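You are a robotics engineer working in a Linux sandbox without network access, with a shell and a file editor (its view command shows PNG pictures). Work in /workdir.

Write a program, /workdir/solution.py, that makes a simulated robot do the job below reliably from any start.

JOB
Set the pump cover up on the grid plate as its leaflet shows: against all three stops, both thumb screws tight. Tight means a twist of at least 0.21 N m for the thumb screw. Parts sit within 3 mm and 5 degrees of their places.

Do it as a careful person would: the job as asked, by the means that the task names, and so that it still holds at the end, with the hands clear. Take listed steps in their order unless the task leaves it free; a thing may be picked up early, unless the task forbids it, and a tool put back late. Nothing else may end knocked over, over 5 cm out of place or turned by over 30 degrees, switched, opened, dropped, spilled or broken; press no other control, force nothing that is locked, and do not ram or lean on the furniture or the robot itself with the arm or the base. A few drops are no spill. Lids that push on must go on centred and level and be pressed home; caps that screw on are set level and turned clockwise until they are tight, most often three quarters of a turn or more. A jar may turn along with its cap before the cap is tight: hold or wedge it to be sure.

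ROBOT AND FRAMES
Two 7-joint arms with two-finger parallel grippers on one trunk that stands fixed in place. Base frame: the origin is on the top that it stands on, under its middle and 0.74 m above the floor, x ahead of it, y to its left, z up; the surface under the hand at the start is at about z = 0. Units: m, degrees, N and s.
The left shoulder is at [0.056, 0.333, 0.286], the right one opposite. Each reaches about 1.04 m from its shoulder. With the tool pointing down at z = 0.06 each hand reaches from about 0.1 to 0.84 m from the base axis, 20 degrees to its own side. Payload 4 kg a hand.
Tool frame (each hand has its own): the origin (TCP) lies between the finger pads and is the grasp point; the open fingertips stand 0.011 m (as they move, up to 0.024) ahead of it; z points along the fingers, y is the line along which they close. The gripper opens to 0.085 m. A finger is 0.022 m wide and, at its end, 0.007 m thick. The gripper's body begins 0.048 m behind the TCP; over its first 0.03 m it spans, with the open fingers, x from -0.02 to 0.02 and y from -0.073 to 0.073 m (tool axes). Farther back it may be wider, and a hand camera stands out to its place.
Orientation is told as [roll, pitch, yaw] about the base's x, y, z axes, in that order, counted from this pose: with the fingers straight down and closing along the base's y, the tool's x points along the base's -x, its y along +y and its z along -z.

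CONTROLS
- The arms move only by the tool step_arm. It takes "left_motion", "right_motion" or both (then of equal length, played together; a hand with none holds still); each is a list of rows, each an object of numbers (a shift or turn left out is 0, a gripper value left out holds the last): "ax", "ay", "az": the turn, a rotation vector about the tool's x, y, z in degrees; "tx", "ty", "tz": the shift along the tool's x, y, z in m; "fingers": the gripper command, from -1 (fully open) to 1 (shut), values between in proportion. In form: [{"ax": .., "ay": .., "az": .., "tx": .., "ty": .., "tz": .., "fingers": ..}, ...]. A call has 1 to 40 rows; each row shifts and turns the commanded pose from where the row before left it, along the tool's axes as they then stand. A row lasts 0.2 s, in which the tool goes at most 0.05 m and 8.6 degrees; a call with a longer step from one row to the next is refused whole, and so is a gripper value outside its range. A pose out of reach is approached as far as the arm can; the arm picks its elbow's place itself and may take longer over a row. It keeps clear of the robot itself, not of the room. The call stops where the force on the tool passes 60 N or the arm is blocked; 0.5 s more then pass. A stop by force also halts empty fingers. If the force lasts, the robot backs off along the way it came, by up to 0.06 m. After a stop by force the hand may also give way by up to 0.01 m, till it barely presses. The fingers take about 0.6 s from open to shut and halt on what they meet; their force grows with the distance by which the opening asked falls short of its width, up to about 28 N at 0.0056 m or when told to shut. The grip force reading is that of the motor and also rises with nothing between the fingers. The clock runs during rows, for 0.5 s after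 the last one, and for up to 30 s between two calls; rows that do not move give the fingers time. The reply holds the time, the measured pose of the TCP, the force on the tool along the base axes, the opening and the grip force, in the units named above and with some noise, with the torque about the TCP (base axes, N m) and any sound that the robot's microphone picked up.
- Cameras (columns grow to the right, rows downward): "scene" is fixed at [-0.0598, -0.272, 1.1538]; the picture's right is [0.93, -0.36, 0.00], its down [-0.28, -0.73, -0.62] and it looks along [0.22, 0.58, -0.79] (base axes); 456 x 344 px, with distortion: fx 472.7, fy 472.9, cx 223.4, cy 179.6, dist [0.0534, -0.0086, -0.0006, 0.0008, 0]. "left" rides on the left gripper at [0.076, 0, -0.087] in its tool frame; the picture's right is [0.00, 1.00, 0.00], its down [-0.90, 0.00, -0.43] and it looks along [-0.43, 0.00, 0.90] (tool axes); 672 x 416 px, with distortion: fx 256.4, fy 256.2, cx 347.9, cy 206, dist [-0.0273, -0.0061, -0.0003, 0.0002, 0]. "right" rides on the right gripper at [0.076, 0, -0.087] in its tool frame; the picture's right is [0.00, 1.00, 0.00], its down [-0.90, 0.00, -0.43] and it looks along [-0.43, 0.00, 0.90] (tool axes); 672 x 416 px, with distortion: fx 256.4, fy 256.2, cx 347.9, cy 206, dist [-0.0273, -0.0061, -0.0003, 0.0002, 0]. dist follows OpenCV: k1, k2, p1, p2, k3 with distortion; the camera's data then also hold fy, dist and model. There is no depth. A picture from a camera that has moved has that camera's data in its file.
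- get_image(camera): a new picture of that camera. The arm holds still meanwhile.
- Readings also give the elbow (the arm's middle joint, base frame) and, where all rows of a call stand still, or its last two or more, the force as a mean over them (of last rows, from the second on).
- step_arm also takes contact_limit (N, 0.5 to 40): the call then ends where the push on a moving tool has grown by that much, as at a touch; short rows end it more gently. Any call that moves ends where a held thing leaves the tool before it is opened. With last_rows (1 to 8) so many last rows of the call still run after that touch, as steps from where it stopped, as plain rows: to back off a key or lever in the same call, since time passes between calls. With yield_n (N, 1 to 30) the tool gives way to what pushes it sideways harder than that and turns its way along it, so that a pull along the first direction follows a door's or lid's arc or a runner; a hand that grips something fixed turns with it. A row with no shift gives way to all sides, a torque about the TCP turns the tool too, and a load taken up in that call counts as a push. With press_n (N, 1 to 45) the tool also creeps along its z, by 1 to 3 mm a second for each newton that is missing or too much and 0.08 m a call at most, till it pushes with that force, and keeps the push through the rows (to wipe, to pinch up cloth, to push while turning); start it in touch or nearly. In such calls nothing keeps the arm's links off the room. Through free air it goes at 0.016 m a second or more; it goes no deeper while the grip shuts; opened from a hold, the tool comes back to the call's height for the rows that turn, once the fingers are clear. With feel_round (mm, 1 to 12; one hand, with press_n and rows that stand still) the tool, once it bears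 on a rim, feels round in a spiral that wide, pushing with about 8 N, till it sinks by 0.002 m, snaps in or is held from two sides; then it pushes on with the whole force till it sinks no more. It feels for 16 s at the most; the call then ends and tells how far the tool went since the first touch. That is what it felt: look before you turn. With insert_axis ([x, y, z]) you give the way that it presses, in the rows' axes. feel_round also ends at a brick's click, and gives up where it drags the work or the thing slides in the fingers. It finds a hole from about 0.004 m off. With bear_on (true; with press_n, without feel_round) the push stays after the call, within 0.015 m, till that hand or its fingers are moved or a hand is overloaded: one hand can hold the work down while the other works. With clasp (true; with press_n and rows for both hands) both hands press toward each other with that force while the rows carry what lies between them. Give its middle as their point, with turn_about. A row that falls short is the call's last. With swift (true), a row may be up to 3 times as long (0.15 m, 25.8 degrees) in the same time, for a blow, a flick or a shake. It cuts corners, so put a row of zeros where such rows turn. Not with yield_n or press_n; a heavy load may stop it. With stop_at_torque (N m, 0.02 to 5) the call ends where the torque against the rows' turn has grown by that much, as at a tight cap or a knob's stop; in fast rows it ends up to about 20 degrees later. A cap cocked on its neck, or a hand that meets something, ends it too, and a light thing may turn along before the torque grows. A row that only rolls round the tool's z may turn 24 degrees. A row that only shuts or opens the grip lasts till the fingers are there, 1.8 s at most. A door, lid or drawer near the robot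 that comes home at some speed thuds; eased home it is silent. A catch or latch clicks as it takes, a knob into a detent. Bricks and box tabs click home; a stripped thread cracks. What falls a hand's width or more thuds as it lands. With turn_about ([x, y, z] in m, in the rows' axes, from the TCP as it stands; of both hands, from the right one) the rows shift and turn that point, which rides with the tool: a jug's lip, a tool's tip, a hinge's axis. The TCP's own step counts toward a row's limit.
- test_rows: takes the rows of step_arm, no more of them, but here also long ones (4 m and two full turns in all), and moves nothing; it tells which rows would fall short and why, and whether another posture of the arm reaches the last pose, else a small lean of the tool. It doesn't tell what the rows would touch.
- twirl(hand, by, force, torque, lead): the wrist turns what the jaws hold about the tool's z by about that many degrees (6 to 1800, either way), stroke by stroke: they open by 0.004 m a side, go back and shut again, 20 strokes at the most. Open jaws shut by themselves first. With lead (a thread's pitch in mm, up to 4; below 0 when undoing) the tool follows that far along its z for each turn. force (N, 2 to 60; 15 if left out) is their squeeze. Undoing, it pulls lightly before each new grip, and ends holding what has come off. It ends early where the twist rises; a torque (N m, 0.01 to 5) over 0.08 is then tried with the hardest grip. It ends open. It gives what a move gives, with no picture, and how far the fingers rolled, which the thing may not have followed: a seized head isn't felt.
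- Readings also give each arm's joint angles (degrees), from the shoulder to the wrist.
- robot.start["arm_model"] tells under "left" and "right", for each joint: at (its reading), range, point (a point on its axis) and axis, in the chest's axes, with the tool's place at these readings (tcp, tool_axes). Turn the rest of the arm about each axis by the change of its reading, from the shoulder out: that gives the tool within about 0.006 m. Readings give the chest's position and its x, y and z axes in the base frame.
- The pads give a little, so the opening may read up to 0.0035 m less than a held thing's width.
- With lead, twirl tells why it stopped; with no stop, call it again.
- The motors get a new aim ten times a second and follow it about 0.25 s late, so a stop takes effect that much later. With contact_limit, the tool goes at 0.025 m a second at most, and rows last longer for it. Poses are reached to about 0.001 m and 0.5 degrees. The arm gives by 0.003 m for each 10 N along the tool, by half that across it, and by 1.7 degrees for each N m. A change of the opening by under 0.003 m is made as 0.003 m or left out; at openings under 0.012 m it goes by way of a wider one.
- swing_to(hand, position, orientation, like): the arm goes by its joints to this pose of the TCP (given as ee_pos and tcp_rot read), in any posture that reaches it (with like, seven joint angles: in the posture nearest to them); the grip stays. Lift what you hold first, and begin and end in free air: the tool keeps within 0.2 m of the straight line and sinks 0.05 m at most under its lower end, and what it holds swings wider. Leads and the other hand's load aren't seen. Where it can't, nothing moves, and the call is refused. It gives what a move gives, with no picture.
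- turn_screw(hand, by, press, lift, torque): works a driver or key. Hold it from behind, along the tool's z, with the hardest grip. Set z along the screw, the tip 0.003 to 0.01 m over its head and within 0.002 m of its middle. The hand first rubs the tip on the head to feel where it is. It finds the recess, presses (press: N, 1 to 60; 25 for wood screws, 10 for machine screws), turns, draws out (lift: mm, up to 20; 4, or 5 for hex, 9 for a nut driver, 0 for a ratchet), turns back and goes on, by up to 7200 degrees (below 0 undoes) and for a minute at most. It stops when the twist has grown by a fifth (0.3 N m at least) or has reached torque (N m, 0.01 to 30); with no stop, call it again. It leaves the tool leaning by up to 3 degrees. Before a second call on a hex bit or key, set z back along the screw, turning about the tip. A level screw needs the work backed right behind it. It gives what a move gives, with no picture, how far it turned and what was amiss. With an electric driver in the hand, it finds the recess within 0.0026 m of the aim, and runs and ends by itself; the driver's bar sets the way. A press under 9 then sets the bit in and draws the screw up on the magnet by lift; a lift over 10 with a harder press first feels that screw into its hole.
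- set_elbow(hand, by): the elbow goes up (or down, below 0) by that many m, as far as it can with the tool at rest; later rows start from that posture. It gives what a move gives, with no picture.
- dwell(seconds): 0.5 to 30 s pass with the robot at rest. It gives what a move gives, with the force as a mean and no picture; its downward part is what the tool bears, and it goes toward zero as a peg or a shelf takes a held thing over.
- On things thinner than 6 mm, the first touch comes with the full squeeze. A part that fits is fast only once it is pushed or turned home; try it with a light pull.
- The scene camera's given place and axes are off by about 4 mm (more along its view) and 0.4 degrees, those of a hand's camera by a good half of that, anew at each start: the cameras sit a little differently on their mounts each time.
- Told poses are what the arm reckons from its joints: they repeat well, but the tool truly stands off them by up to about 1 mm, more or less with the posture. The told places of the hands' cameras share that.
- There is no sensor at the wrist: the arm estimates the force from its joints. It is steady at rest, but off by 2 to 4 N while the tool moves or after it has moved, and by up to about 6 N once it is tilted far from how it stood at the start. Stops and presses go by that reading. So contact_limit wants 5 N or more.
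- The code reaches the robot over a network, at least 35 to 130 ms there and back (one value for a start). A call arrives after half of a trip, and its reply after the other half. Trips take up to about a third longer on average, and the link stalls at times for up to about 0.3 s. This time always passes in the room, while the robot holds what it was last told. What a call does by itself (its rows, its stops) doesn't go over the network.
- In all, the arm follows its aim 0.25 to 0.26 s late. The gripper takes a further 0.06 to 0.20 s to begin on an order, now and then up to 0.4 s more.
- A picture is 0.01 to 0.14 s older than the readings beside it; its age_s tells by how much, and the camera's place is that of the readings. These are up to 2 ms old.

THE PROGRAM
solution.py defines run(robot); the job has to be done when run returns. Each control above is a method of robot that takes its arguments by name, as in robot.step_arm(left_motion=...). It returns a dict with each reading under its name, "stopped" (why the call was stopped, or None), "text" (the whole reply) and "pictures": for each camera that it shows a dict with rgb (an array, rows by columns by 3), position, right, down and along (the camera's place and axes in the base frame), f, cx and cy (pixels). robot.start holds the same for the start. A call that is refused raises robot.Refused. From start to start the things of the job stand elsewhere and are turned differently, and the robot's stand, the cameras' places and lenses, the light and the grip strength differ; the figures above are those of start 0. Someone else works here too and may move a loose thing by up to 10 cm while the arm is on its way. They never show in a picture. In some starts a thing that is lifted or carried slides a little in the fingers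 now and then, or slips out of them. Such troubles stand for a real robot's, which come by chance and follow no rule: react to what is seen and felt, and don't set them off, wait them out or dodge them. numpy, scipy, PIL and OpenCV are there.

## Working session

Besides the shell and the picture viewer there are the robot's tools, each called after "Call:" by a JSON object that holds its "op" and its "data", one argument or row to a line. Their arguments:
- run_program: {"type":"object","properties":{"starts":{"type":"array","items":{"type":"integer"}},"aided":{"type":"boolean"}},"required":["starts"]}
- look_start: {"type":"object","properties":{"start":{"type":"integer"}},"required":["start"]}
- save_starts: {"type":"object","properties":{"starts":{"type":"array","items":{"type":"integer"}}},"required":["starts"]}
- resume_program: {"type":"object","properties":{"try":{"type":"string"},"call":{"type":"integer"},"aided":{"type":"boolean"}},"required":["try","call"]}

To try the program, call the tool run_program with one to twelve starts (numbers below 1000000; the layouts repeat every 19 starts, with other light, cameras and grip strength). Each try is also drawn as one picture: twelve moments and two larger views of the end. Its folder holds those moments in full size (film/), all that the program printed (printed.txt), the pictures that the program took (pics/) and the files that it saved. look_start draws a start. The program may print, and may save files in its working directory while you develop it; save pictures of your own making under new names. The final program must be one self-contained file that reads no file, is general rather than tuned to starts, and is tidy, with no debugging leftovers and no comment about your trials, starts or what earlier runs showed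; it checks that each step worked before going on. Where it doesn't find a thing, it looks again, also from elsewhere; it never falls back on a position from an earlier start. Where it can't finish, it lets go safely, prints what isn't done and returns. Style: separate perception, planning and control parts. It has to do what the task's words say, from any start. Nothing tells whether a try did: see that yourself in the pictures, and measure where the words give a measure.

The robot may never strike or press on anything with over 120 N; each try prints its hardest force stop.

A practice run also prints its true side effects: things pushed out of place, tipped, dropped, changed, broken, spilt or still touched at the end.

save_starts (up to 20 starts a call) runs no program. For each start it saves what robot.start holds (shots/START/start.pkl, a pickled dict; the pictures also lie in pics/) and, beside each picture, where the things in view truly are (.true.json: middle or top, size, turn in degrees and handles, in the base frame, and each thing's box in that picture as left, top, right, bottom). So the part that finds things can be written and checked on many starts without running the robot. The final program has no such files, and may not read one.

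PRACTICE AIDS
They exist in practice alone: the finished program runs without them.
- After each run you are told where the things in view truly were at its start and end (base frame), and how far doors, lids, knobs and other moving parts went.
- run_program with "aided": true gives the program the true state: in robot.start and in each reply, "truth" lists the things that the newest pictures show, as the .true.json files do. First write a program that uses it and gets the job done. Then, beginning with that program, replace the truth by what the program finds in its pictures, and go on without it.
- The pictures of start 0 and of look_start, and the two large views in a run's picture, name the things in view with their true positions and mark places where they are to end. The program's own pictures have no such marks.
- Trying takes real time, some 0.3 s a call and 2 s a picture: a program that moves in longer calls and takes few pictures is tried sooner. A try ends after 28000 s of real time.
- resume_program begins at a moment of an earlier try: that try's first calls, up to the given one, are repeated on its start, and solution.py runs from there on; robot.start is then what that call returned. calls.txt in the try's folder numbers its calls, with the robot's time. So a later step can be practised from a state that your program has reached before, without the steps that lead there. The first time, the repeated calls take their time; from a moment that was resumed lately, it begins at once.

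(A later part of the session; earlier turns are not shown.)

```bash
cd /workdir && cut -c1-330 runs/022_start44/trace.txt | grep -v "img \|swing"
```

```text
BEFORE  post [190, 136, -7] T90;  post [117, 103, -7] T90; cover [56, 164, -8] T0; strap [-40, 138, -10] T0; strap [249, 168, -10] T0; screw [144, 4, -2] T80; screw [250, 23, 48] T0; tower [232, -82, 43] T0; tower [287, -111, 44] T0; stop [27, 100, -8] T90 missing []
DRAG stop [ 27. 100.  -8.] ('left', array([-24.,  14.,   0.]), 'axis', array([ 0.74, -0.67,  0.  ]))
  #277 step_ l t590 1 [0.0, 0.0, 0.0] [1.0]  -> [351.9, 347.1, 136.6] [14.4, 23.2, -41.7] F[-2.0, 0.0, 0.0] o0.0
  #278 step_ l t590 1 [2.4, 1.8, -5.9]   -> [351.6, 347.0, 142.8] [14.3, 23.2, -41.7] F[-1.0, -1.0, -1.0] o0.0
  #281 step_ l t595 3 [0.0, 0.0, 74.7]   -> [413.4, 394.3, 69.3] [-0.1, 0.1, -29.9] F[-1.0, 1.0, 1.0] o0.0
  #282 step_ l t598 15 [0.0, 0.0, 35.0]  {'contact_limit': 7.0} -> [413.7, 393.8, 39.6] [-0.1, 0.1, -29.9] F[-1.0, 0.0, 2.0] o0.0 STOP stopped in row 14 (left hand): the force on the tool changed by as much as was asked; the commanded pose now lies on the row's line, as far along as the tool got
  #283 step_ l t599 1 [-0.0, 0.0, 1.5]   -> [413.7, 393.8, 39.6] [-0.1, 0.0, -29.9] F[-2.0, 0.0, 4.0] o0.0
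  #284 step_ l t603 19 [-0.0, 28.0, -0.0]  {'contact_limit': 15.0} -> [427.5, 418.3, 39.5] [-0.1, 0.1, -29.9] F[-2.0, -2.0, 5.0] o0.0
  #285 step_ l t604 4 [0.1, -0.1, -30.0]   -> [427.4, 418.6, 68.1] [0.0, 0.0, -29.9] F[0.0, -2.0, -1.0] o0.0
  #286 step_ l t606 3 [0.6, 0.2, -75.8]   -> [427.0, 418.6, 143.8] [0.0, 0.0, -29.9] F[-2.0, -1.0, -0.0] o0.0
  #289 step_ l t609 1 [-0.5, -0.1, -4.2]   -> [444.4, 401.8, 144.1] [3.5, -6.7, -21.6] F[-2.0, -2.0, 1.0] o0.0
[search_near 0.6s]  post [190, 136, -7] T90;  post [117, 103, -7] T90; cover [56, 164, -8] T0; strap [-40, 138, -10] T0; strap [249, 168, -10] T0; screw [144, 4, -2] T80; screw [250, 23, 48] T0; tower [232, -82, 43] T0; tower [287, -111, 44] T0; stop [3, 114, -8] T90 missing []
DRAG strap [-40. 138. -10.] ('left', array([-21.,  12.,   0.]), 'axis', array([ 0., -0.,  1.]))
  #294 step_ l t615 1 [0.0, 0.0, 0.0] [1.0]  -> [491.4, 345.5, 142.7] [-18.6, 22.9, -77.9] F[-2.0, -1.0, -1.0] o0.0
  #296 step_ l t618 3 [0.0, 0.0, 78.2]   -> [450.1, 459.9, 65.1] [0.1, 0.0, -30.0] F[-1.0, -0.0, 1.0] o0.0
  #297 step_ l t622 17 [0.0, 0.0, 35.0]  {'contact_limit': 7.0} -> [450.6, 460.3, 35.9] [0.2, 0.0, -30.0] F[-0.0, -0.0, 2.0] o0.0 STOP stopped in row 17 (left hand): the force on the tool changed by as much as was asked; the commanded pose now lies on the row's line, as far along as the tool got
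  #298 step_ l t623 1 [0.0, -0.0, 1.5]   -> [450.6, 460.3, 35.9] [0.2, -0.1, -30.0] F[-1.0, -1.0, 4.0] o0.0
  #299 step_ l t627 16 [0.0, 24.0, 0.1]  {'contact_limit': 15.0} -> [461.8, 479.9, 35.9] [-0.1, -0.1, -30.1] F[-1.0, -2.0, 8.0] o0.0
  #300 step_ l t628 4 [0.0, 0.1, -30.0]   -> [462.2, 480.6, 64.4] [0.1, -0.1, -30.0] F[-1.0, 0.0, 1.0] o0.0
  #301 step_ l t630 3 [0.1, -0.4, -79.5]   -> [462.6, 480.8, 144.7] [0.1, -0.1, -30.0] F[-0.0, -0.0, -0.0] o0.0
[search_near 1.6s]  post [190, 136, -7] T90;  post [117, 103, -7] T90; cover [56, 164, -8] T0; strap [249, 168, -10] T0; screw [144, 4, -2] T80; screw [250, 23, 48] T0; tower [232, -82, 43] T0; tower [287, -111, 44] T0; stop [3, 114, -8] T90; strap [-59, 148, -10] T0 missing []
DRAG thumb screw [144.   4.  -2.] ('right', array([  0., -48.,   0.]), 'axis', array([-0.04,  0.98,  0.17]))
  #310 step_ r t645 1 [0.0, 0.0, 0.0] [1.0]  -> [420.4, -314.2, 680.1] [-36.0, 18.5, 114.0] F[0.0, 0.0, 0.0] o0.0
  #313 step_ r t652 3 [-0.0, 0.0, 61.4]   -> [320.7, 277.0, 83.2] [-0.1, -0.2, -180.0] F[-1.0, 2.0, 1.0] o0.0
  #314 step_ r t656 15 [0.0, 0.0, 35.0]  {'contact_limit': 7.0} -> [320.8, 277.7, 52.8] [-0.3, 0.1, 180.0] F[-0.0, 2.0, 2.0] o0.0 STOP stopped in row 15 (right hand): the force on the tool changed by as much as was asked; the commanded pose now lies on the row's line, as far along as the tool got
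  #315 step_ r t657 1 [-0.0, 0.0, 1.5]   -> [320.7, 277.6, 52.8] [0.0, -0.1, 180.0] F[1.0, 2.0, 4.0] o0.0
  #316 step_ r t664 32 [-48.0, -0.0, -0.1]  {'contact_limit': 15.0} -> [271.7, 276.8, 51.7] [0.1, 0.0, 180.0] F[1.0, 1.0, 5.0] o0.0
  #317 step_ r t666 4 [0.1, -0.2, -30.0]   -> [271.8, 277.0, 81.1] [0.1, -0.1, 180.0] F[1.0, 3.0, 2.0] o0.0
  #318 step_ r t667 3 [-1.0, 0.5, -62.8]   -> [271.5, 276.9, 143.5] [0.3, -0.3, 180.0] F[1.0, 1.0, 2.0] o0.0
  #324 step_ r t673 1 [-1.5, 0.3, -3.3]   -> [294.6, 272.8, 143.0] [6.9, -27.8, 138.0] F[0.0, 2.0, 2.0] o0.0
[search_near 1.3s]  post [190, 136, -7] T90;  post [117, 103, -7] T90; cover [56, 164, -8] T0; strap [249, 168, -10] T0; screw [250, 23, 48] T0; tower [232, -82, 43] T0; tower [287, -111, 44] T0; stop [3, 114, -8] T90; strap [-59, 148, -10] T0; screw [143, -29, -2] T80 missing []
DRAG heel post [190. 136.  -7.] ('left', array([-31.,  37.,   0.]), 'axis', array([ 0.68,  0.74, -0.  ]))
  #328 step_ l t682 1 [0.0, 0.0, 0.0] [1.0]  -> [420.0, 313.5, 679.7] [22.7, 33.7, -142.9] F[0.0, -1.0, 0.0] o0.0
  #330 step_ l t686 3 [0.0, -0.0, 72.6]   -> [447.9, 229.8, 71.0] [0.1, 0.0, 150.0] F[-1.0, 0.0, 2.0] o0.0
  #331 step_ l t690 15 [0.0, 0.0, 35.0]  {'contact_limit': 7.0} -> [448.5, 230.0, 41.5] [0.1, 0.0, 150.1] F[-1.0, -1.0, 2.0] o0.0 STOP stopped in row 15 (left hand): the force on the tool changed by as much as was asked; the commanded pose now lies on the row's line, as far along as the tool got
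  #332 step_ l t691 1 [0.0, -0.0, 1.5]   -> [448.5, 230.0, 41.5] [0.0, 0.0, 150.1] F[-1.0, -0.0, 4.0] o0.0
  #333 step_ l t698 32 [16.5, -45.1, -0.1]  {'contact_limit': 15.0} -> [484.9, 260.7, 39.6] [0.1, 0.0, 150.1] F[-2.0, -1.0, 1.0] o0.0
  #334 step_ l t699 4 [0.0, 0.1, -30.0]   -> [485.1, 260.9, 70.1] [0.0, 0.1, 150.1] F[-1.0, -1.0, 0.0] o0.0
  #335 step_ l t701 3 [-0.1, 0.1, -73.6]   -> [484.4, 260.8, 143.8] [0.0, 0.1, 150.1] F[-0.0, 0.0, 1.0] o0.0
[search_near 0.7s]  post [117, 103, -7] T90; cover [56, 164, -8] T0; strap [249, 168, -10] T0; screw [250, 23, 48] T0; tower [232, -82, 43] T0; tower [287, -111, 44] T0; stop [3, 114, -8] T90; strap [-59, 148, -10] T0; screw [143, -29, -2] T80;  post [185, 144, -7] T90 missing []
PRINT The pump cover is set up.
```

```bash
cd /workdir && cat src/00_head.py src/10_kit.py
```

```text
"""Sets the pump cover up on the grid plate, as its leaflet shows."""
import copy
import itertools
from collections import Counter
from contextlib import suppress
from dataclasses import dataclass, replace
from functools import cached_property, lru_cache

import cv2
import numpy as np
from scipy import ndimage
from scipy.optimize import least_squares
from scipy.spatial import ConvexHull
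from scipy.spatial.transform import Rotation

# ======================================================================================
# Geometry
# ======================================================================================

UP = np.array([0.0, 0.0, 1.0])
TOOL_DOWN = np.diag([-1.0, 1.0, -1.0])


def unit(v):
    v = np.asarray(v, float)
    return v / np.maximum(np.linalg.norm(v, axis=-1, keepdims=True), 1e-12)


def rotation(vector):
    return Rotation.from_rotvec(vector).as_matrix()


def rotation_vector(matrix):
    return Rotation.from_matrix(matrix).as_rotvec()


def euler_angles(R):
    """Roll, pitch and yaw in degrees."""
    return np.degrees([np.arctan2(R[2, 1], R[2, 2]), -np.arcsin(R[2, 0].clip(-1, 1)), np.arctan2(R[1, 0], R[0, 0])]).tolist()


def turn_about(axis, angle):
    """Rotations about the coordinate axis with that index, for an array of angles."""
    angle = np.asarray(angle, float)
    i, j = (axis + 1) % 3, (axis + 2) % 3
    matrix = np.zeros(angle.shape + (3, 3))
    matrix[..., axis, axis] = 1.0
    matrix[..., i, i] = matrix[..., j, j] = np.cos(angle)
    matrix[..., j, i] = np.sin(angle)
    matrix[..., i, j] = -np.sin(angle)
    return matrix


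def wrap(angle, period=2 * np.pi):
    return (angle + period / 2) % period - period / 2


def angle_between(a, b):
    return float(np.arccos(np.clip(unit(a) @ unit(b), -1.0, 1.0)))


def ramp(x, low, high):
    """0 at low and beyond it, 1 at high and beyond it."""
    return np.clip((x - low) / (high - low), 0, 1)


def box_skin(low, high, spacing):
    """Points on the faces of a box."""
    ticks = [np.linspace(a, b, int(np.ceil((b - a) / spacing)) + 1) for a, b in zip(low, high)]
    points = np.stack(np.meshgrid(*ticks), -1).reshape(-1, 3)
    return points[(np.isclose(points, low) | np.isclose(points, high)).any(1)]


@dataclass(frozen=True, eq=False)
class Pose:
    """A place and an orientation; `a * b` chains poses and `a(points)` carries points."""
    p: np.ndarray
    R: np.ndarray

    def __mul__(self, other):
        return Pose(self.p + self.R @ other.p, self.R @ other.R)

    def __call__(self, points):
        return np.asarray(points, float) @ self.R.T + self.p

    def inverse(self):
        return Pose(-self.R.T @ self.p, self.R.T)

    def shifted(self, by):
        return Pose(self.p + by, self.R)

    def nudged(self, twist):
        """Shifted by the first three numbers, and turned about its place by the last three."""
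        return Pose(self.p + twist[:3], rotation(twist[3:6]) @ self.R)

    @property
    def axis(self):
        return self.R[:, 2]

    @property
    def yaw(self):
        return float(np.arctan2(self.R[1, 0], self.R[0, 0]))


def level_pose(x, y, z, yaw=0.0):
    return Pose(np.array([x, y, z], float), turn_about(2, yaw))


ORIGIN = level_pose(0, 0, 0)


def tool_turn(yaw, lean=0.0):
    """The tool pointing down; a lean above zero tips it about its y with the camera up."""
    return turn_about(2, yaw) @ TOOL_DOWN @ turn_about(1, lean)


# ======================================================================================
# The kit and its leaflet. Lengths are in metres, but shapes are given in millimetres.
# The plate's frame lies at its middle hole, on its top, with x to the right and y away from
# the yellow stripe. A round part's frame lies at its lower tip, with z along it.
# ======================================================================================

MM = 0.001
PITCH = 0.030
PLATE_TOP = 0.016
GRID = [(u, v) for u in range(-3, 4) for v in range(-2, 3)]
INSERTS = [(-2, 0), (2, 0)]
HOLE_RADIUS = 0.004
PEG_LENGTH = 0.013


def hole_point(hole):
    return np.array([hole[0] * PITCH, hole[1] * PITCH, 0.0])


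GRID_POINTS = np.array([hole_point(hole) for hole in GRID])


def lathe(*rings, at=(0, 0), sides=32):
    """The corners of a convex solid made of rings, each given as (height, radius)."""
    turn = np.arange(sides) * 2 * np.pi / sides
    return MM * np.concatenate([
        np.column_stack([at[0] + r * np.cos(turn), at[1] + r * np.sin(turn), np.full(sides, z)])
        for z, r in rings])


def slab(xs, ys, zs, rounding):
    """The corners of a block whose upright edges are rounded."""
    return np.concatenate([
        lathe((zs[0], rounding), (zs[1], rounding), at=(x, y), sides=12)
        for x in (xs[0] + rounding, xs[1] - rounding) for y in (ys[0] + rounding, ys[1] - rounding)])


@dataclass(frozen=True, eq=False)
class Kind:
    """One sort of part: its convex pieces in its own paint and in bare metal, and its holes."""
    name: str
    paint: str
    painted: list
    bare: list = ()
    holes: list = ()        # (x, y, z, radius) of each mouth
    flat: bool = False      # lies on its face; all others are round
    lying: float = 90.0     # its tilt when it lies on the bench
    facets: int = 0         # turns about z that look the same; 0 for any

    @property
    def pieces(self):
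        return [*self.painted, *self.bare]

    @cached_property
    def corners(self):
        return np.concatenate(self.pieces)

    @cached_property
    def middle(self):
        """The middle of its painted bulk."""
        hulls = [ConvexHull(piece) for piece in self.painted]
        return np.average([(h.min_bound + h.max_bound) / 2 for h in hulls], 0, [h.volume for h in hulls])

    @cached_property
    def planes(self):
        """For each piece, the planes of its faces."""
        return [np.unique(ConvexHull(piece).equations.round(6), axis=0) for piece in self.pieces]

    @cached_property
    def skin(self):
        """Points spread closely over its surface."""
        points = []
        for piece, planes in zip(self.pieces, self.planes):
            inner = piece.mean(0)
            rays = box_skin(piece.min(0), piece.max(0), 0.0014) - inner
            reach = rays @ planes[:, :3].T / -(planes[:, 3] + planes[:, :3] @ inner)
            points.append(inner + rays / reach.max(1, keepdims=True))
        return np.concatenate(points)

    def some_skin(self, count):
        return self.skin[np.random.default_rng(0).permutation(len(self.skin))[:count]]


PEG = lathe((0, 3.1), (0.7, 3.7), (13, 3.7))
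REST = Kind("rest", "blue", [lathe((13, 9.8), (32, 9.8), (33, 8.8))], [PEG])
STOP = Kind("stop", "red", [lathe((13, 7.9), (48.2, 7.9), (51, 5.1))], [PEG])
POST = Kind("heel post", "green", [lathe((13, 8.9), (40.3, 8.9), (41, 8.2))],
            [PEG, lathe((41, 3.7), (50.5, 3.7), (52, 2.4))])
TOWER = Kind("tower", "black", [lathe((13, 7.9), (17, 7.9)), lathe((17, 4.9), (55, 4.9)),
                                lathe((54.5, 8), (59.5, 15), (75, 15), (81, 8), sides=6)],
             [PEG], lying=84.0, facets=6)
SCREW = Kind("thumb screw", "gold", [lathe((46, 7.9), (57, 7.9)), lathe((57, 14), (68.2, 14), (69, 13.4))],
             [lathe((0, 2.8), (1, 3.6), (46, 3.8))], lying=80.0)
STRAP = Kind("strap", "orange", [slab((-31.8, 39.9), (-10, 10), (0, 11.8), 2)],
             holes=[(0, 0, 12, 4.5), (30, 0, 12, 4)], flat=True, facets=1)
COVER = Kind("cover", "grey", [slab((-51, 51), (-41.6, 51.4), (0, 8.5), 7.5), lathe((8, 17), (34, 16.5)),
                               lathe((8, 9), (17, 9), at=(25.8, -28))],
             holes=[(0, 0, 33.6, 9.2), (25.8, -28, 17, 5)]
             + [(x, y, 8.5, 2.8) for x in (-43, 43) for y in (-33.75, 43.3)], flat=True, facets=1)
PLATE = Kind("plate", "grey", [slab((-110, 110), (-80, 80), (-16, 0), 4),
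                               slab((-135, 135), (-12, 12), (-16, -8), 1)], flat=True, facets=1)
HOLDERS = [Kind("holder", "grey", [slab((-48, 48), (-85, 85), (0, top), 5)], flat=True, facets=2,
                holes=[(x, y, top, 4) for x in (-28, 28) for y in (-62, 0, 62)]) for top in (20, 24)]
COUNTS = {REST: 3, STOP: 3, POST: 2, COVER: 1, STRAP: 2, SCREW: 2, TOWER: 2}


@dataclass(eq=False)
class Part:
    kind: Kind
    pose: Pose

    @property
    def middle(self):
        return self.pose(self.kind.middle)

    @property
    def pieces(self):
        return [self.pose(piece) for piece in self.kind.pieces]

    def gaps(self, points):
        """About how far points lie from each piece; below zero, how deep in it."""
        local = self.pose.inverse()(points)
        return np.array([(local @ planes[:, :3].T + planes[:, 3]).max(-1) for planes in self.kind.planes])

    def covers(self, points, gap):
        """Which points lie within about that gap of the part."""
        return self.gaps(points).min(0) < gap

    def lies_under(self, other, gap):
        """Whether the other part is in the way of lifting this one."""
        points = other.pose(other.kind.some_skin(300))
        points = points[np.linalg.norm((points - self.middle)[:, :2], axis=1) < 0.08]
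        return bool(self.covers(points - np.arange(0.005, 0.09, 0.005)[:, None, None] * UP, gap).any())


@dataclass(frozen=True, eq=False)
class Seat:
    """Where a part belongs, in the plate's frame."""
    kind: Kind
    hole: tuple
    height: float = -PEG_LENGTH
    yaw: float = 0.0
    play: float = 0.004     # how far off a seated part may seem to be, with two degrees for each millimetre

    def __str__(self):
        return f"{self.kind.name} at hole {self.hole}"

    @property
    def pose(self):
        return level_pose(*hole_point(self.hole)[:2], self.height, self.yaw)


REST_TOP, POST_SHOULDER, SCREW_TRAVEL = 0.020, 0.028, 0.006
LEAFLET = ([Seat(REST, hole) for hole in ((-1, 1), (-1, -1), (1, 0))]
           + [Seat(STOP, hole) for hole in ((-2, 1), (-1, 2), (1, 2))]
           + [Seat(POST, hole) for hole in ((-3, 0), (3, 0))]
           + [Seat(COVER, (0, 0), REST_TOP, play=0.003)]
           + [Seat(STRAP, hole, POST_SHOULDER, yaw, play=0.002) for hole, yaw in zip(INSERTS, (np.pi, 0.0))]
           + [Seat(SCREW, hole, 0.0) for hole in INSERTS]
           + [Seat(TOWER, hole) for hole in ((-3, 2), (3, 2))])
COVER_SEAT, = (seat for seat in LEAFLET if seat.kind is COVER)
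SCREW_SEATS = [seat for seat in LEAFLET if seat.kind is SCREW]
# Where each stop meets the cover: the point on the cover, the way to the stop, and the gap
# that is left there between a cover and a stop that both stand exactly over their holes.
STOP_CONTACTS = [((-.0515, .03, 0), (-1, 0, 0), .0005), ((-.03, .0518, 0), (0, 1, 0), .0002),
                 ((.03, .0518, 0), (0, 1, 0), .0002)]
SPARE_HOLES = [(-3, -2), (3, -2), (-2, -2), (2, -2), (0, -2)]

# The work place, in the plate's frame: two walls, and a row of leaflets that lean back.
LEFT_WALL, BACK_WALL, FRONT_EDGE, TAPE = -0.38, 0.42, -0.39, 0.32
LEAFLET_FOOT, LEAFLET_LEFT, LEAFLET_TOP, LEAFLET_SLOPE = 0.222, -0.23, 0.27, np.radians(57.0)


def room_heights(plate, points):
    """How high the walls and the leaflets stand over points of the bench."""
    u, v, _ = np.moveaxis(plate.inverse()(points), -1, 0)
    leaflet = np.clip((v - LEAFLET_FOOT) * np.tan(LEAFLET_SLOPE), 0, LEAFLET_TOP) * (u > LEAFLET_LEFT)
    return np.where((u < LEFT_WALL) | (v > BACK_WALL), np.inf, leaflet)


def wall_gaps(plate, points):
    """How far points are from the walls and the leaflets."""
    u, v, _ = np.moveaxis(plate.inverse()(points), -1, 0)
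    z = points[..., 2]
    face = (LEAFLET_FOOT - v) * np.sin(LEAFLET_SLOPE) + z * np.cos(LEAFLET_SLOPE)
    beside = np.hypot(np.maximum(LEAFLET_LEFT - u, 0), np.maximum(face, 0))
    leaflet = np.maximum(np.where(beside > 0, beside, face), z - LEAFLET_TOP)
    return np.minimum(leaflet, np.minimum(u - LEFT_WALL, BACK_WALL - v))


def behind_leaflet(plate, points, places):
    """Which points are hidden by the leaflets from these places: their sight passes under the slope."""
    start, end = plate.inverse()(points), plate.inverse()(places)
    share = (LEAFLET_LEFT + 0.015 - start[..., :1]) / np.maximum(end[..., :1] - start[..., :1], 1e-6)
    _, v, z = np.moveaxis(start + np.clip(share, 0, 1) * (end - start), -1, 0)
    return (share[..., 0] < 1) & (z + PLATE_TOP < (v - LEAFLET_FOOT - 0.005) * np.tan(LEAFLET_SLOPE))
```

```bash
cd /workdir && cat src/20_view.py src/24_clutter.py
```

```text
# ======================================================================================
# Perception: pictures
# ======================================================================================

class Lens:
    """Maps points in a camera's own frame to pixels and back."""

    def __init__(self, picture):
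        self.focal = np.array([picture["f"], picture.get("fy", picture["f"])])
        self.centre = np.array([picture["cx"], picture["cy"]])
        self.dist = np.array(picture.get("dist", np.zeros(5)), float)
        self.shape = picture["rgb"].shape[:2]

    def pixels(self, local):
        x, y = np.moveaxis(local[..., :2] / np.maximum(local[..., 2:], 1e-4), -1, 0)
        k1, k2, p1, p2, k3 = self.dist
        r2 = np.minimum(x * x + y * y, 3.0)
        gain = 1 + r2 * (k1 + r2 * (k2 + r2 * k3))
        bent = np.stack([x * gain + 2 * p1 * x * y + p2 * (r2 + 2 * x * x),
                         y * gain + 2 * p2 * x * y + p1 * (r2 + 2 * y * y)], -1)
        return np.clip(bent * self.focal + self.centre, -5000, 5000)

    def rays(self, pixels):
        pixels = np.asarray(pixels, float)
        local = np.concatenate([(pixels - self.centre) / self.focal, np.ones_like(pixels[..., :1])], -1)
        for _ in range(5):
            local[..., :2] += (pixels - self.pixels(local)) / self.focal
        return unit(local)

    def cover(self, solids):
        """The pixels that convex solids, given as points in the camera's frame, cover."""
        mask = np.zeros(self.shape, np.uint8)
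        for points in solids:
            points = points[points[:, 2] > 0.01]
            if len(points) > 2:
                cv2.fillConvexPoly(mask, cv2.convexHull(np.round(self.pixels(points)).astype(np.int32)), 1)
        return mask


def sample(image, pixels, method=cv2.INTER_LINEAR):
    """The image between its pixels; zero outside it."""
    flat = np.asarray(pixels, np.float32).reshape(-1, 2)
    count = len(flat)
    padded = np.zeros((-(-max(count, 1) // 512) * 512, 2), np.float32)
    padded[:count] = flat
    values = cv2.remap(image, padded.reshape(-1, 512, 2), None, method)
    return values.reshape(len(padded), -1)[:count].reshape(np.shape(pixels)[:-1] + image.shape[2:])


def blurred(image, width):
    return cv2.GaussianBlur(image, (0, 0), width)


class Camera:
    """A camera's lens and, for a hand's camera, how it sits on the tool."""

    def __init__(self, picture):
        self.lens = Lens(picture)
        self.mount = CAMERA_IN_TOOL
        self.white = np.array([0.97, 1.0, 1.06], np.float32)
        self.masks = {}

    def beside_hand(self, opening):
        """The pixels that the gripper leaves free at this opening."""
        key = round(opening / 0.002)
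        if key not in self.masks:
            into = CAMERA_IN_TOOL.inverse()
            hand = self.lens.cover(into(box_skin(*box, 0.01)) for box in hand_boxes(key * 0.002)[:7])
            self.masks[key] = 1 - cv2.dilate(hand, np.ones((15, 15), np.uint8))
        return self.masks[key]


PAINTS = ["unseen", "other", "bench", "grey", "black", "red", "blue", "green", "orange", "gold"]


class View:
    """One picture with the place it was taken from."""

    def __init__(self, camera, picture, tool=None, opening=None):
        self.camera, self.lens, self.tool = camera, camera.lens, tool
        axes = np.column_stack([picture["right"], picture["down"], picture["along"]])
        self.told = Pose(np.array(picture["position"], float), Rotation.from_matrix(axes).as_matrix())
        self.rgb = np.asarray(picture["rgb"], np.uint8)
        self.free = np.ones(self.lens.shape, np.uint8) if tool is None else camera.beside_hand(opening)

    @property
    def pose(self):
        return self.told if self.tool is None else self.tool * self.camera.mount

    def with_free(self, free):
        """The same view with another set of usable pixels."""
        view = copy.copy(self)
        view.paints, view.free = self.paints, free
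        return view

    def moved(self, by):
        """The same picture, taken to come from a place that this pose carries the camera to."""
        view = self.with_free(self.free)
        view.tool = by * self.tool
        return view

    def covered(self, pieces):
        """The pixels that convex pieces cover, with a rim round them."""
        into = self.pose.inverse()
        return cv2.dilate(self.lens.cover(into(piece) for piece in pieces), np.ones((5, 5), np.uint8))

    def facing(self, part, things):
        """The same view, leaving out those of the things that stand in front of a part."""
        points = part.pose(part.kind.some_skin(120))
        points = points[part.gaps(points)[:len(part.kind.painted)].min(0) < 1e-4]
        lines = points + unit(self.pose.p - points) * np.arange(0.004, 0.13, 0.004)[:, None, None]
        near = [thing for thing in things if thing is not part and np.linalg.norm(thing.middle - part.middle) < 0.2]
        screens = [piece for thing in near for piece, gaps in zip(thing.pieces, thing.gaps(lines)) if gaps.min() < -0.001]
        return self.with_free(self.free & (1 - self.covered(screens)))

    def pixels(self, points):
        return self.lens.pixels(self.pose.inverse()(points))

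    def rays(self, pixels):
        return self.lens.rays(pixels) @ self.pose.R.T

    def sees(self, points):
        return sample(self.free, self.pixels(points)) > 0

    def scale(self, point):
        """Pixels for each metre, at this point."""
        return self.lens.focal[0] / max(self.pose.inverse()(point)[2], 0.02)

    @cached_property
    def paints(self):
        """For each paint, how much each pixel looks like it, from 0 to 255."""
        red, green, blue = cv2.split(
            (cv2.GaussianBlur(self.rgb.astype(np.float32), (0, 0), 0.6) + 8) / self.camera.white)
        a, b = np.log(red / green), np.log(blue / green)
        light = np.maximum(np.maximum(red, green), blue) / np.percentile(green[self.free > 0], 80)
        hue = (red - green) / np.maximum(red - blue, 1)
        lit, warm = ramp(light, .25, .4), ramp(-b, .4, .8) * ramp(light, .2, .35)
        plain = ramp(np.maximum(np.abs(a), np.abs(b)), .7, .45)
        paints = {
            "red": ramp(a, .55, 1.0) * ramp(hue, .6, .75),
            "blue": ramp(b - a, .5, 1.0) * ramp(b, .1, .3),
            "green": ramp(np.minimum(-a, -b), .12, .4),
            "orange": warm * ramp(hue, .33, .37) * ramp(hue, .65, .55),
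            "gold": warm * ramp(hue, .22, .26) * ramp(hue, .385, .345),
            "black": ramp(light, .5, .3) * plain,
            "grey": ramp(np.abs(b - a), .16, .1) * ramp(np.abs(a), .2, .1) * lit,
            "bench": np.maximum(ramp(a - b, .1, .16) * ramp(a - b, .55, .45) * ramp(a, -.08, -.02) * lit,
                                warm * ramp(hue, .255, .225) * ramp(hue, 0, .05))}
        paints["bench"][self.rgb.min(-1) > 232] = 1
        return {name: (255 * paint).astype(np.uint8) for name, paint in paints.items()}

    @cached_property
    def labels(self):
        """Each pixel's paint as an index into PAINTS."""
        stack = np.stack([self.paints.get(name, np.full(self.lens.shape, 100, np.uint8)) for name in PAINTS[1:]])
        return (stack.argmax(0) + 1).astype(np.uint8) * self.free


def flat_grid(xs, ys, z):
    return np.stack([*np.meshgrid(xs, ys, indexing="ij"), np.full((len(xs), len(ys)), z)], -1)


# ======================================================================================
# Perception: the grid plate
# ======================================================================================

BETWEEN_HOLES = np.array([hole_point((u + .5, v + .5)) for u in range(-3, 3) for v in range(-2, 2)])


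def plate_marks(views, ground):
    """How much the ground looks like a hole, like a yellow mark, and warm as the bench is."""
    marks, weight = np.zeros((3,) + ground.shape[:2], np.float32), 0.2
    for view in views:
        light = np.log(sample(view.rgb, view.pixels(ground)).astype(np.float32) + 12)
        near = np.linalg.norm(ground - view.pose.p, axis=-1) * 256 / view.lens.focal[0]
        trust = view.sees(ground) * np.clip(0.4 / near, 0, 1) ** 3
        green, warmth = light[..., 1], light[..., 0] - light[..., 2]
        marks += trust * np.array([np.clip(blurred(green, 4) - blurred(green, 1.2), -.15, .3),
                                   np.clip(blurred(warmth, 1) - blurred(warmth, 6), -.1, .3),
                                   np.clip(blurred(warmth, 1) - blurred(warmth, 25), -.1, .1)])
        weight = weight + trust
    return marks / weight


def find_plate(views, low=(0.0, -0.8), high=(0.85, 0.8), cell=0.002):
    """The plate's rough pose between these corners, from its holes, yellow marks and edges; or None."""
    xs, ys = (np.arange(start, end, cell) for start, end in zip(low, high))
    holes, yellow, warm = plate_marks(views, flat_grid(xs, ys, PLATE_TOP))
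    stripe = flat_grid(np.linspace(-.09, .09, 13), [-0.0735], 0.0)
    rings = np.concatenate([hole_point(hole) + lathe((0, 6), sides=8) for hole in INSERTS])
    sides = [flat_grid([-u, u], [-.06, -.045, -.03, .03, .045, .06], 0.0) for u in (0.101, 0.122)]
    reach = int(0.15 / cell)

    def response(image, points, yaw):
        kernel = np.zeros((2 * reach + 1,) * 2, np.float32)
        cells = np.round(points.reshape(-1, 3) @ turn_about(2, yaw).T / cell).astype(int) + reach
        kernel[cells[:, 0], cells[:, 1]] = 1 / len(cells)
        return cv2.filter2D(image.astype(np.float32), -1, kernel, borderType=cv2.BORDER_CONSTANT)

    terms = [(1, holes, GRID_POINTS), (-1, np.maximum(holes, 0), BETWEEN_HOLES), (0.4, yellow, stripe),
             (0.3, yellow, rings), (-0.5, warm, sides[0]), (0.5, warm, sides[1])]
    best, plate = 0.15, None
    for yaw in np.radians(np.arange(-180, 1, 2.5)):
        score = sum(weight * response(image, points, yaw) for weight, image, points in terms)
        i, j = np.unravel_index(score.argmax(), score.shape)
        if score[i, j] > best:
            best, plate = score[i, j], level_pose(xs[i], ys[j], PLATE_TOP, yaw)
    return plate


def measure_hole(view, centre, R, radius=HOLE_RADIUS, search=0.005, surround=0.0025):
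    """The middle of the dark round hole near this point of a face with the frame R, or None."""
    cell = 0.0004
    ticks = np.arange(-(radius + search + surround), radius + search + surround, cell)
    patch = flat_grid(ticks, ticks, 0.0)
    pixels = view.pixels(centre + patch @ R.T)
    light = sample(view.rgb, pixels)[..., :2].mean(-1, dtype=np.float32)
    soft = cv2.GaussianBlur(light, (0, 0), 0.6 * radius / cell)
    soft[np.linalg.norm(patch, axis=-1) > search] = np.inf
    middle = patch[np.unravel_index(soft.argmin(), soft.shape)]
    for _ in range(3):
        apart = np.linalg.norm(patch - middle, axis=-1)
        ring = light[(apart > radius + 0.6 * surround) & (apart < radius + 1.4 * surround)]
        level, core = np.median(ring), np.median(light[apart < radius / 2])
        if core > 0.65 * level or level < 25:
            return None
        dark = np.clip((0.65 * level + 0.35 * core - light) / (level - core) * 4 + 0.5, 0, 1)
        dark *= apart < radius + 0.7 * surround
        middle = (patch * dark[..., None]).sum((0, 1)) / dark.sum()
    size = np.sqrt(dark.sum() / np.pi) * cell
    plain = np.abs(ring - level).max() < 0.45 * (level - core)
    inside = sample(view.free, pixels[apart < radius + 1.4 * surround]).all()
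    if plain and inside and 0.8 * radius < size < 1.25 * radius:
        return centre + R @ middle
    return None


def measure_grid(view, plate, search=0.005):
    """The plate's holes that show plainly in a view: their points on the plate, and their pixels."""
    points, pixels = [], []
    for hole, point in zip(GRID, GRID_POINTS):
        centre = plate(point)
        line = view.pose.p - centre
        if hole not in INSERTS and view.sees(centre) and view.scale(centre) > 550 and unit(line)[2] > 0.6:
            found = measure_hole(view, centre, plate.R, search=search)
            if found is not None:
                points.append(point)
                pixels.append(view.pixels(found))
    return np.array(points).reshape(-1, 3), np.array(pixels).reshape(-1, 2)


def plate_colour(views, plate):
    """How the grey plate looks to the camera that took these views."""
    colours = np.concatenate([sample(view.rgb, view.pixels(plate(BETWEEN_HOLES)))[view.sees(plate(BETWEEN_HOLES))]
                              for view in views]).astype(np.float32) + 8
    return np.median(colours / colours[:, 1:2], 0)


def calibrate(sightings, plate):
    """A hand camera's mount and the plate's pose, from (view, points, pixels) of its holes."""
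    count = len(sightings)
    owner = np.concatenate([np.full(len(points), i) for i, (_, points, _) in enumerate(sightings)])
    points, pixels = (np.concatenate([sighting[k] for sighting in sightings]) for k in (1, 2))
    tool_p = np.array([view.tool.p for view, _, _ in sightings])
    tool_R = np.array([view.tool.R for view, _, _ in sightings])
    lens = sightings[0][0].lens
    plate = level_pose(*plate.p[:2], PLATE_TOP, plate.yaw)
    spread = np.concatenate([[.003] * 3, [.005] * 3, [.02, .02, .0006, .05],
                             np.tile([.0003] * 3 + [.001] * 3, count)])

    def unpack(x):
        x = x * spread
        return (CAMERA_IN_TOOL.nudged(x[:6]), plate.nudged(np.r_[x[6:9], 0, 0, x[9]]), x[10:].reshape(-1, 6))

    def residuals(x):
        mount, placed, play = unpack(x)
        offsets = placed(points) - (tool_p + play[:, :3])[owner]
        in_tool = np.einsum("ni,nij->nj", offsets, (rotation(play[:, 3:]) @ tool_R)[owner])
        errors = (lens.pixels(mount.inverse()(in_tool)) - pixels).ravel() / 0.25
        return np.concatenate([errors / (1 + (errors / 3) ** 2) ** 0.25, x])

    return unpack(least_squares(residuals, np.zeros(len(spread)), max_nfev=30).x)[:2]


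def relocate_plate(view, plate):
    """The plate's pose as this one view has it, which leaves out the arm's errors in that posture."""
    points, pixels = measure_grid(view, plate, search=0.003)
    if len(points) < 3:
        return plate

    def moved(x):
        return plate.nudged(np.r_[x[:3] * [.001, .001, .0005], 0, 0, x[3] * .002])

    def residuals(x):
        return np.concatenate([(view.pixels(moved(x)(points)) - pixels).ravel() / 0.4, x])

    return moved(least_squares(residuals, np.zeros(4), loss="soft_l1").x)


def find_holders(votes, views, plate):
    """The loose blocks that parts come in."""
    ground = votes.cells[:, :, 0]
    grey = votes.share("grey")[..., 1:4].mean(-1) * ~Part(PLATE, plate).covers(ground, 0.004)
    offsets = flat_grid(*[np.arange(-27, 28) * votes.CELL] * 2, 0.0)
    yaws = np.radians(np.arange(0, 180, 3))
    scores = []
    for yaw in yaws:
        beyond = (np.abs(offsets @ turn_about(2, yaw))[..., :2] - HOLDERS[0].corners.max(0)[:2]).max(-1)
        inside, ring = beyond < -0.002, np.abs(beyond - 0.008) < 0.005
        kernel = (inside / inside.sum() - ring / ring.sum()).astype(np.float32)
        scores.append(cv2.filter2D(grey.astype(np.float32), -1, kernel, borderType=cv2.BORDER_CONSTANT))
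    scores, holders = np.array(scores), []
    for _ in range(4):
        turn, i, j = np.unravel_index(scores.argmax(), scores.shape)
        if scores[turn, i, j] < 0.35:
            break
        scores[:, np.linalg.norm(ground - ground[i, j], axis=-1) < 0.09] = 0
        near = best_views(views, ground[i, j], 5)
        rough = level_pose(*ground[i, j, :2], 0.0, plate.yaw + yaws[turn])
        fits = [Part(kind, fit(kind, rough, near, COARSE + FINE, ON_BENCH)) for kind in HOLDERS]
        best = max(fits, key=lambda part: agreement(part.kind, part.pose, near))
        if agreement(best.kind, best.pose, near) > 0.5:
            holders.append(best)
    return holders


class Clutter:
    """Things of unknown shape: what is left of a block over the bench once every line of sight
    that reaches the bench has been cut out of it."""
    CELL = 0.003
    LEVELS = np.array([0.003, 0.010, 0.019, 0.030, 0.041])
    TOPS = np.array([0.011, 0.020, 0.031, 0.042, 0.055])

    def __init__(self, plate):
        ticks = [np.arange(a, b, self.CELL) for a, b in zip(BENCH_LOW[:2], BENCH_HIGH[:2] + [0.1, 0])]
        self.plate = plate
        self.cells = plate(np.stack(np.meshgrid(*ticks, self.LEVELS - PLATE_TOP, indexing="ij"), -1))
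        self.empty = np.zeros(self.cells.shape[:3], bool)
        self.doubts = np.zeros(self.cells.shape[:3], np.uint8)

    def add(self, view, parts):
        """Takes in a view; what these parts and the plate cover in it is accounted for."""
        known = view.covered(piece for part in [*parts, Part(PLATE, self.plate)] for piece in part.pieces)
        bench = (view.labels == PAINTS.index("bench")).astype(np.uint8)
        strange = view.free & (1 - bench) & (1 - cv2.dilate(known, np.ones((3, 3), np.uint8)))
        ground = self.cells[:, :, 0]
        near = (np.linalg.norm(ground - view.pose.p, axis=-1) < 0.5) & (wall_gaps(self.plate, ground) > 0.008)
        near &= ~behind_leaflet(self.plate, ground, view.pose.p)
        verdicts = sample(cv2.erode(bench, np.ones((2, 2), np.uint8)) + 2 * strange,
                          view.pixels(self.cells[near]), cv2.INTER_NEAREST)
        self.empty[near] |= verdicts == 1
        self.doubts[near] = np.minimum(self.doubts[near] + (verdicts == 2), 9)

    def tops(self):
        """Points on top of the clutter."""
        solid = np.logical_and.accumulate((self.doubts >= 2) & ~self.empty, axis=-1)
        solid &= ndimage.binary_opening(solid[..., 0], np.ones((2, 2)))[..., None]
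        points = self.cells[solid]
        points[:, 2] = self.TOPS[np.nonzero(solid)[2]]
        return points
```

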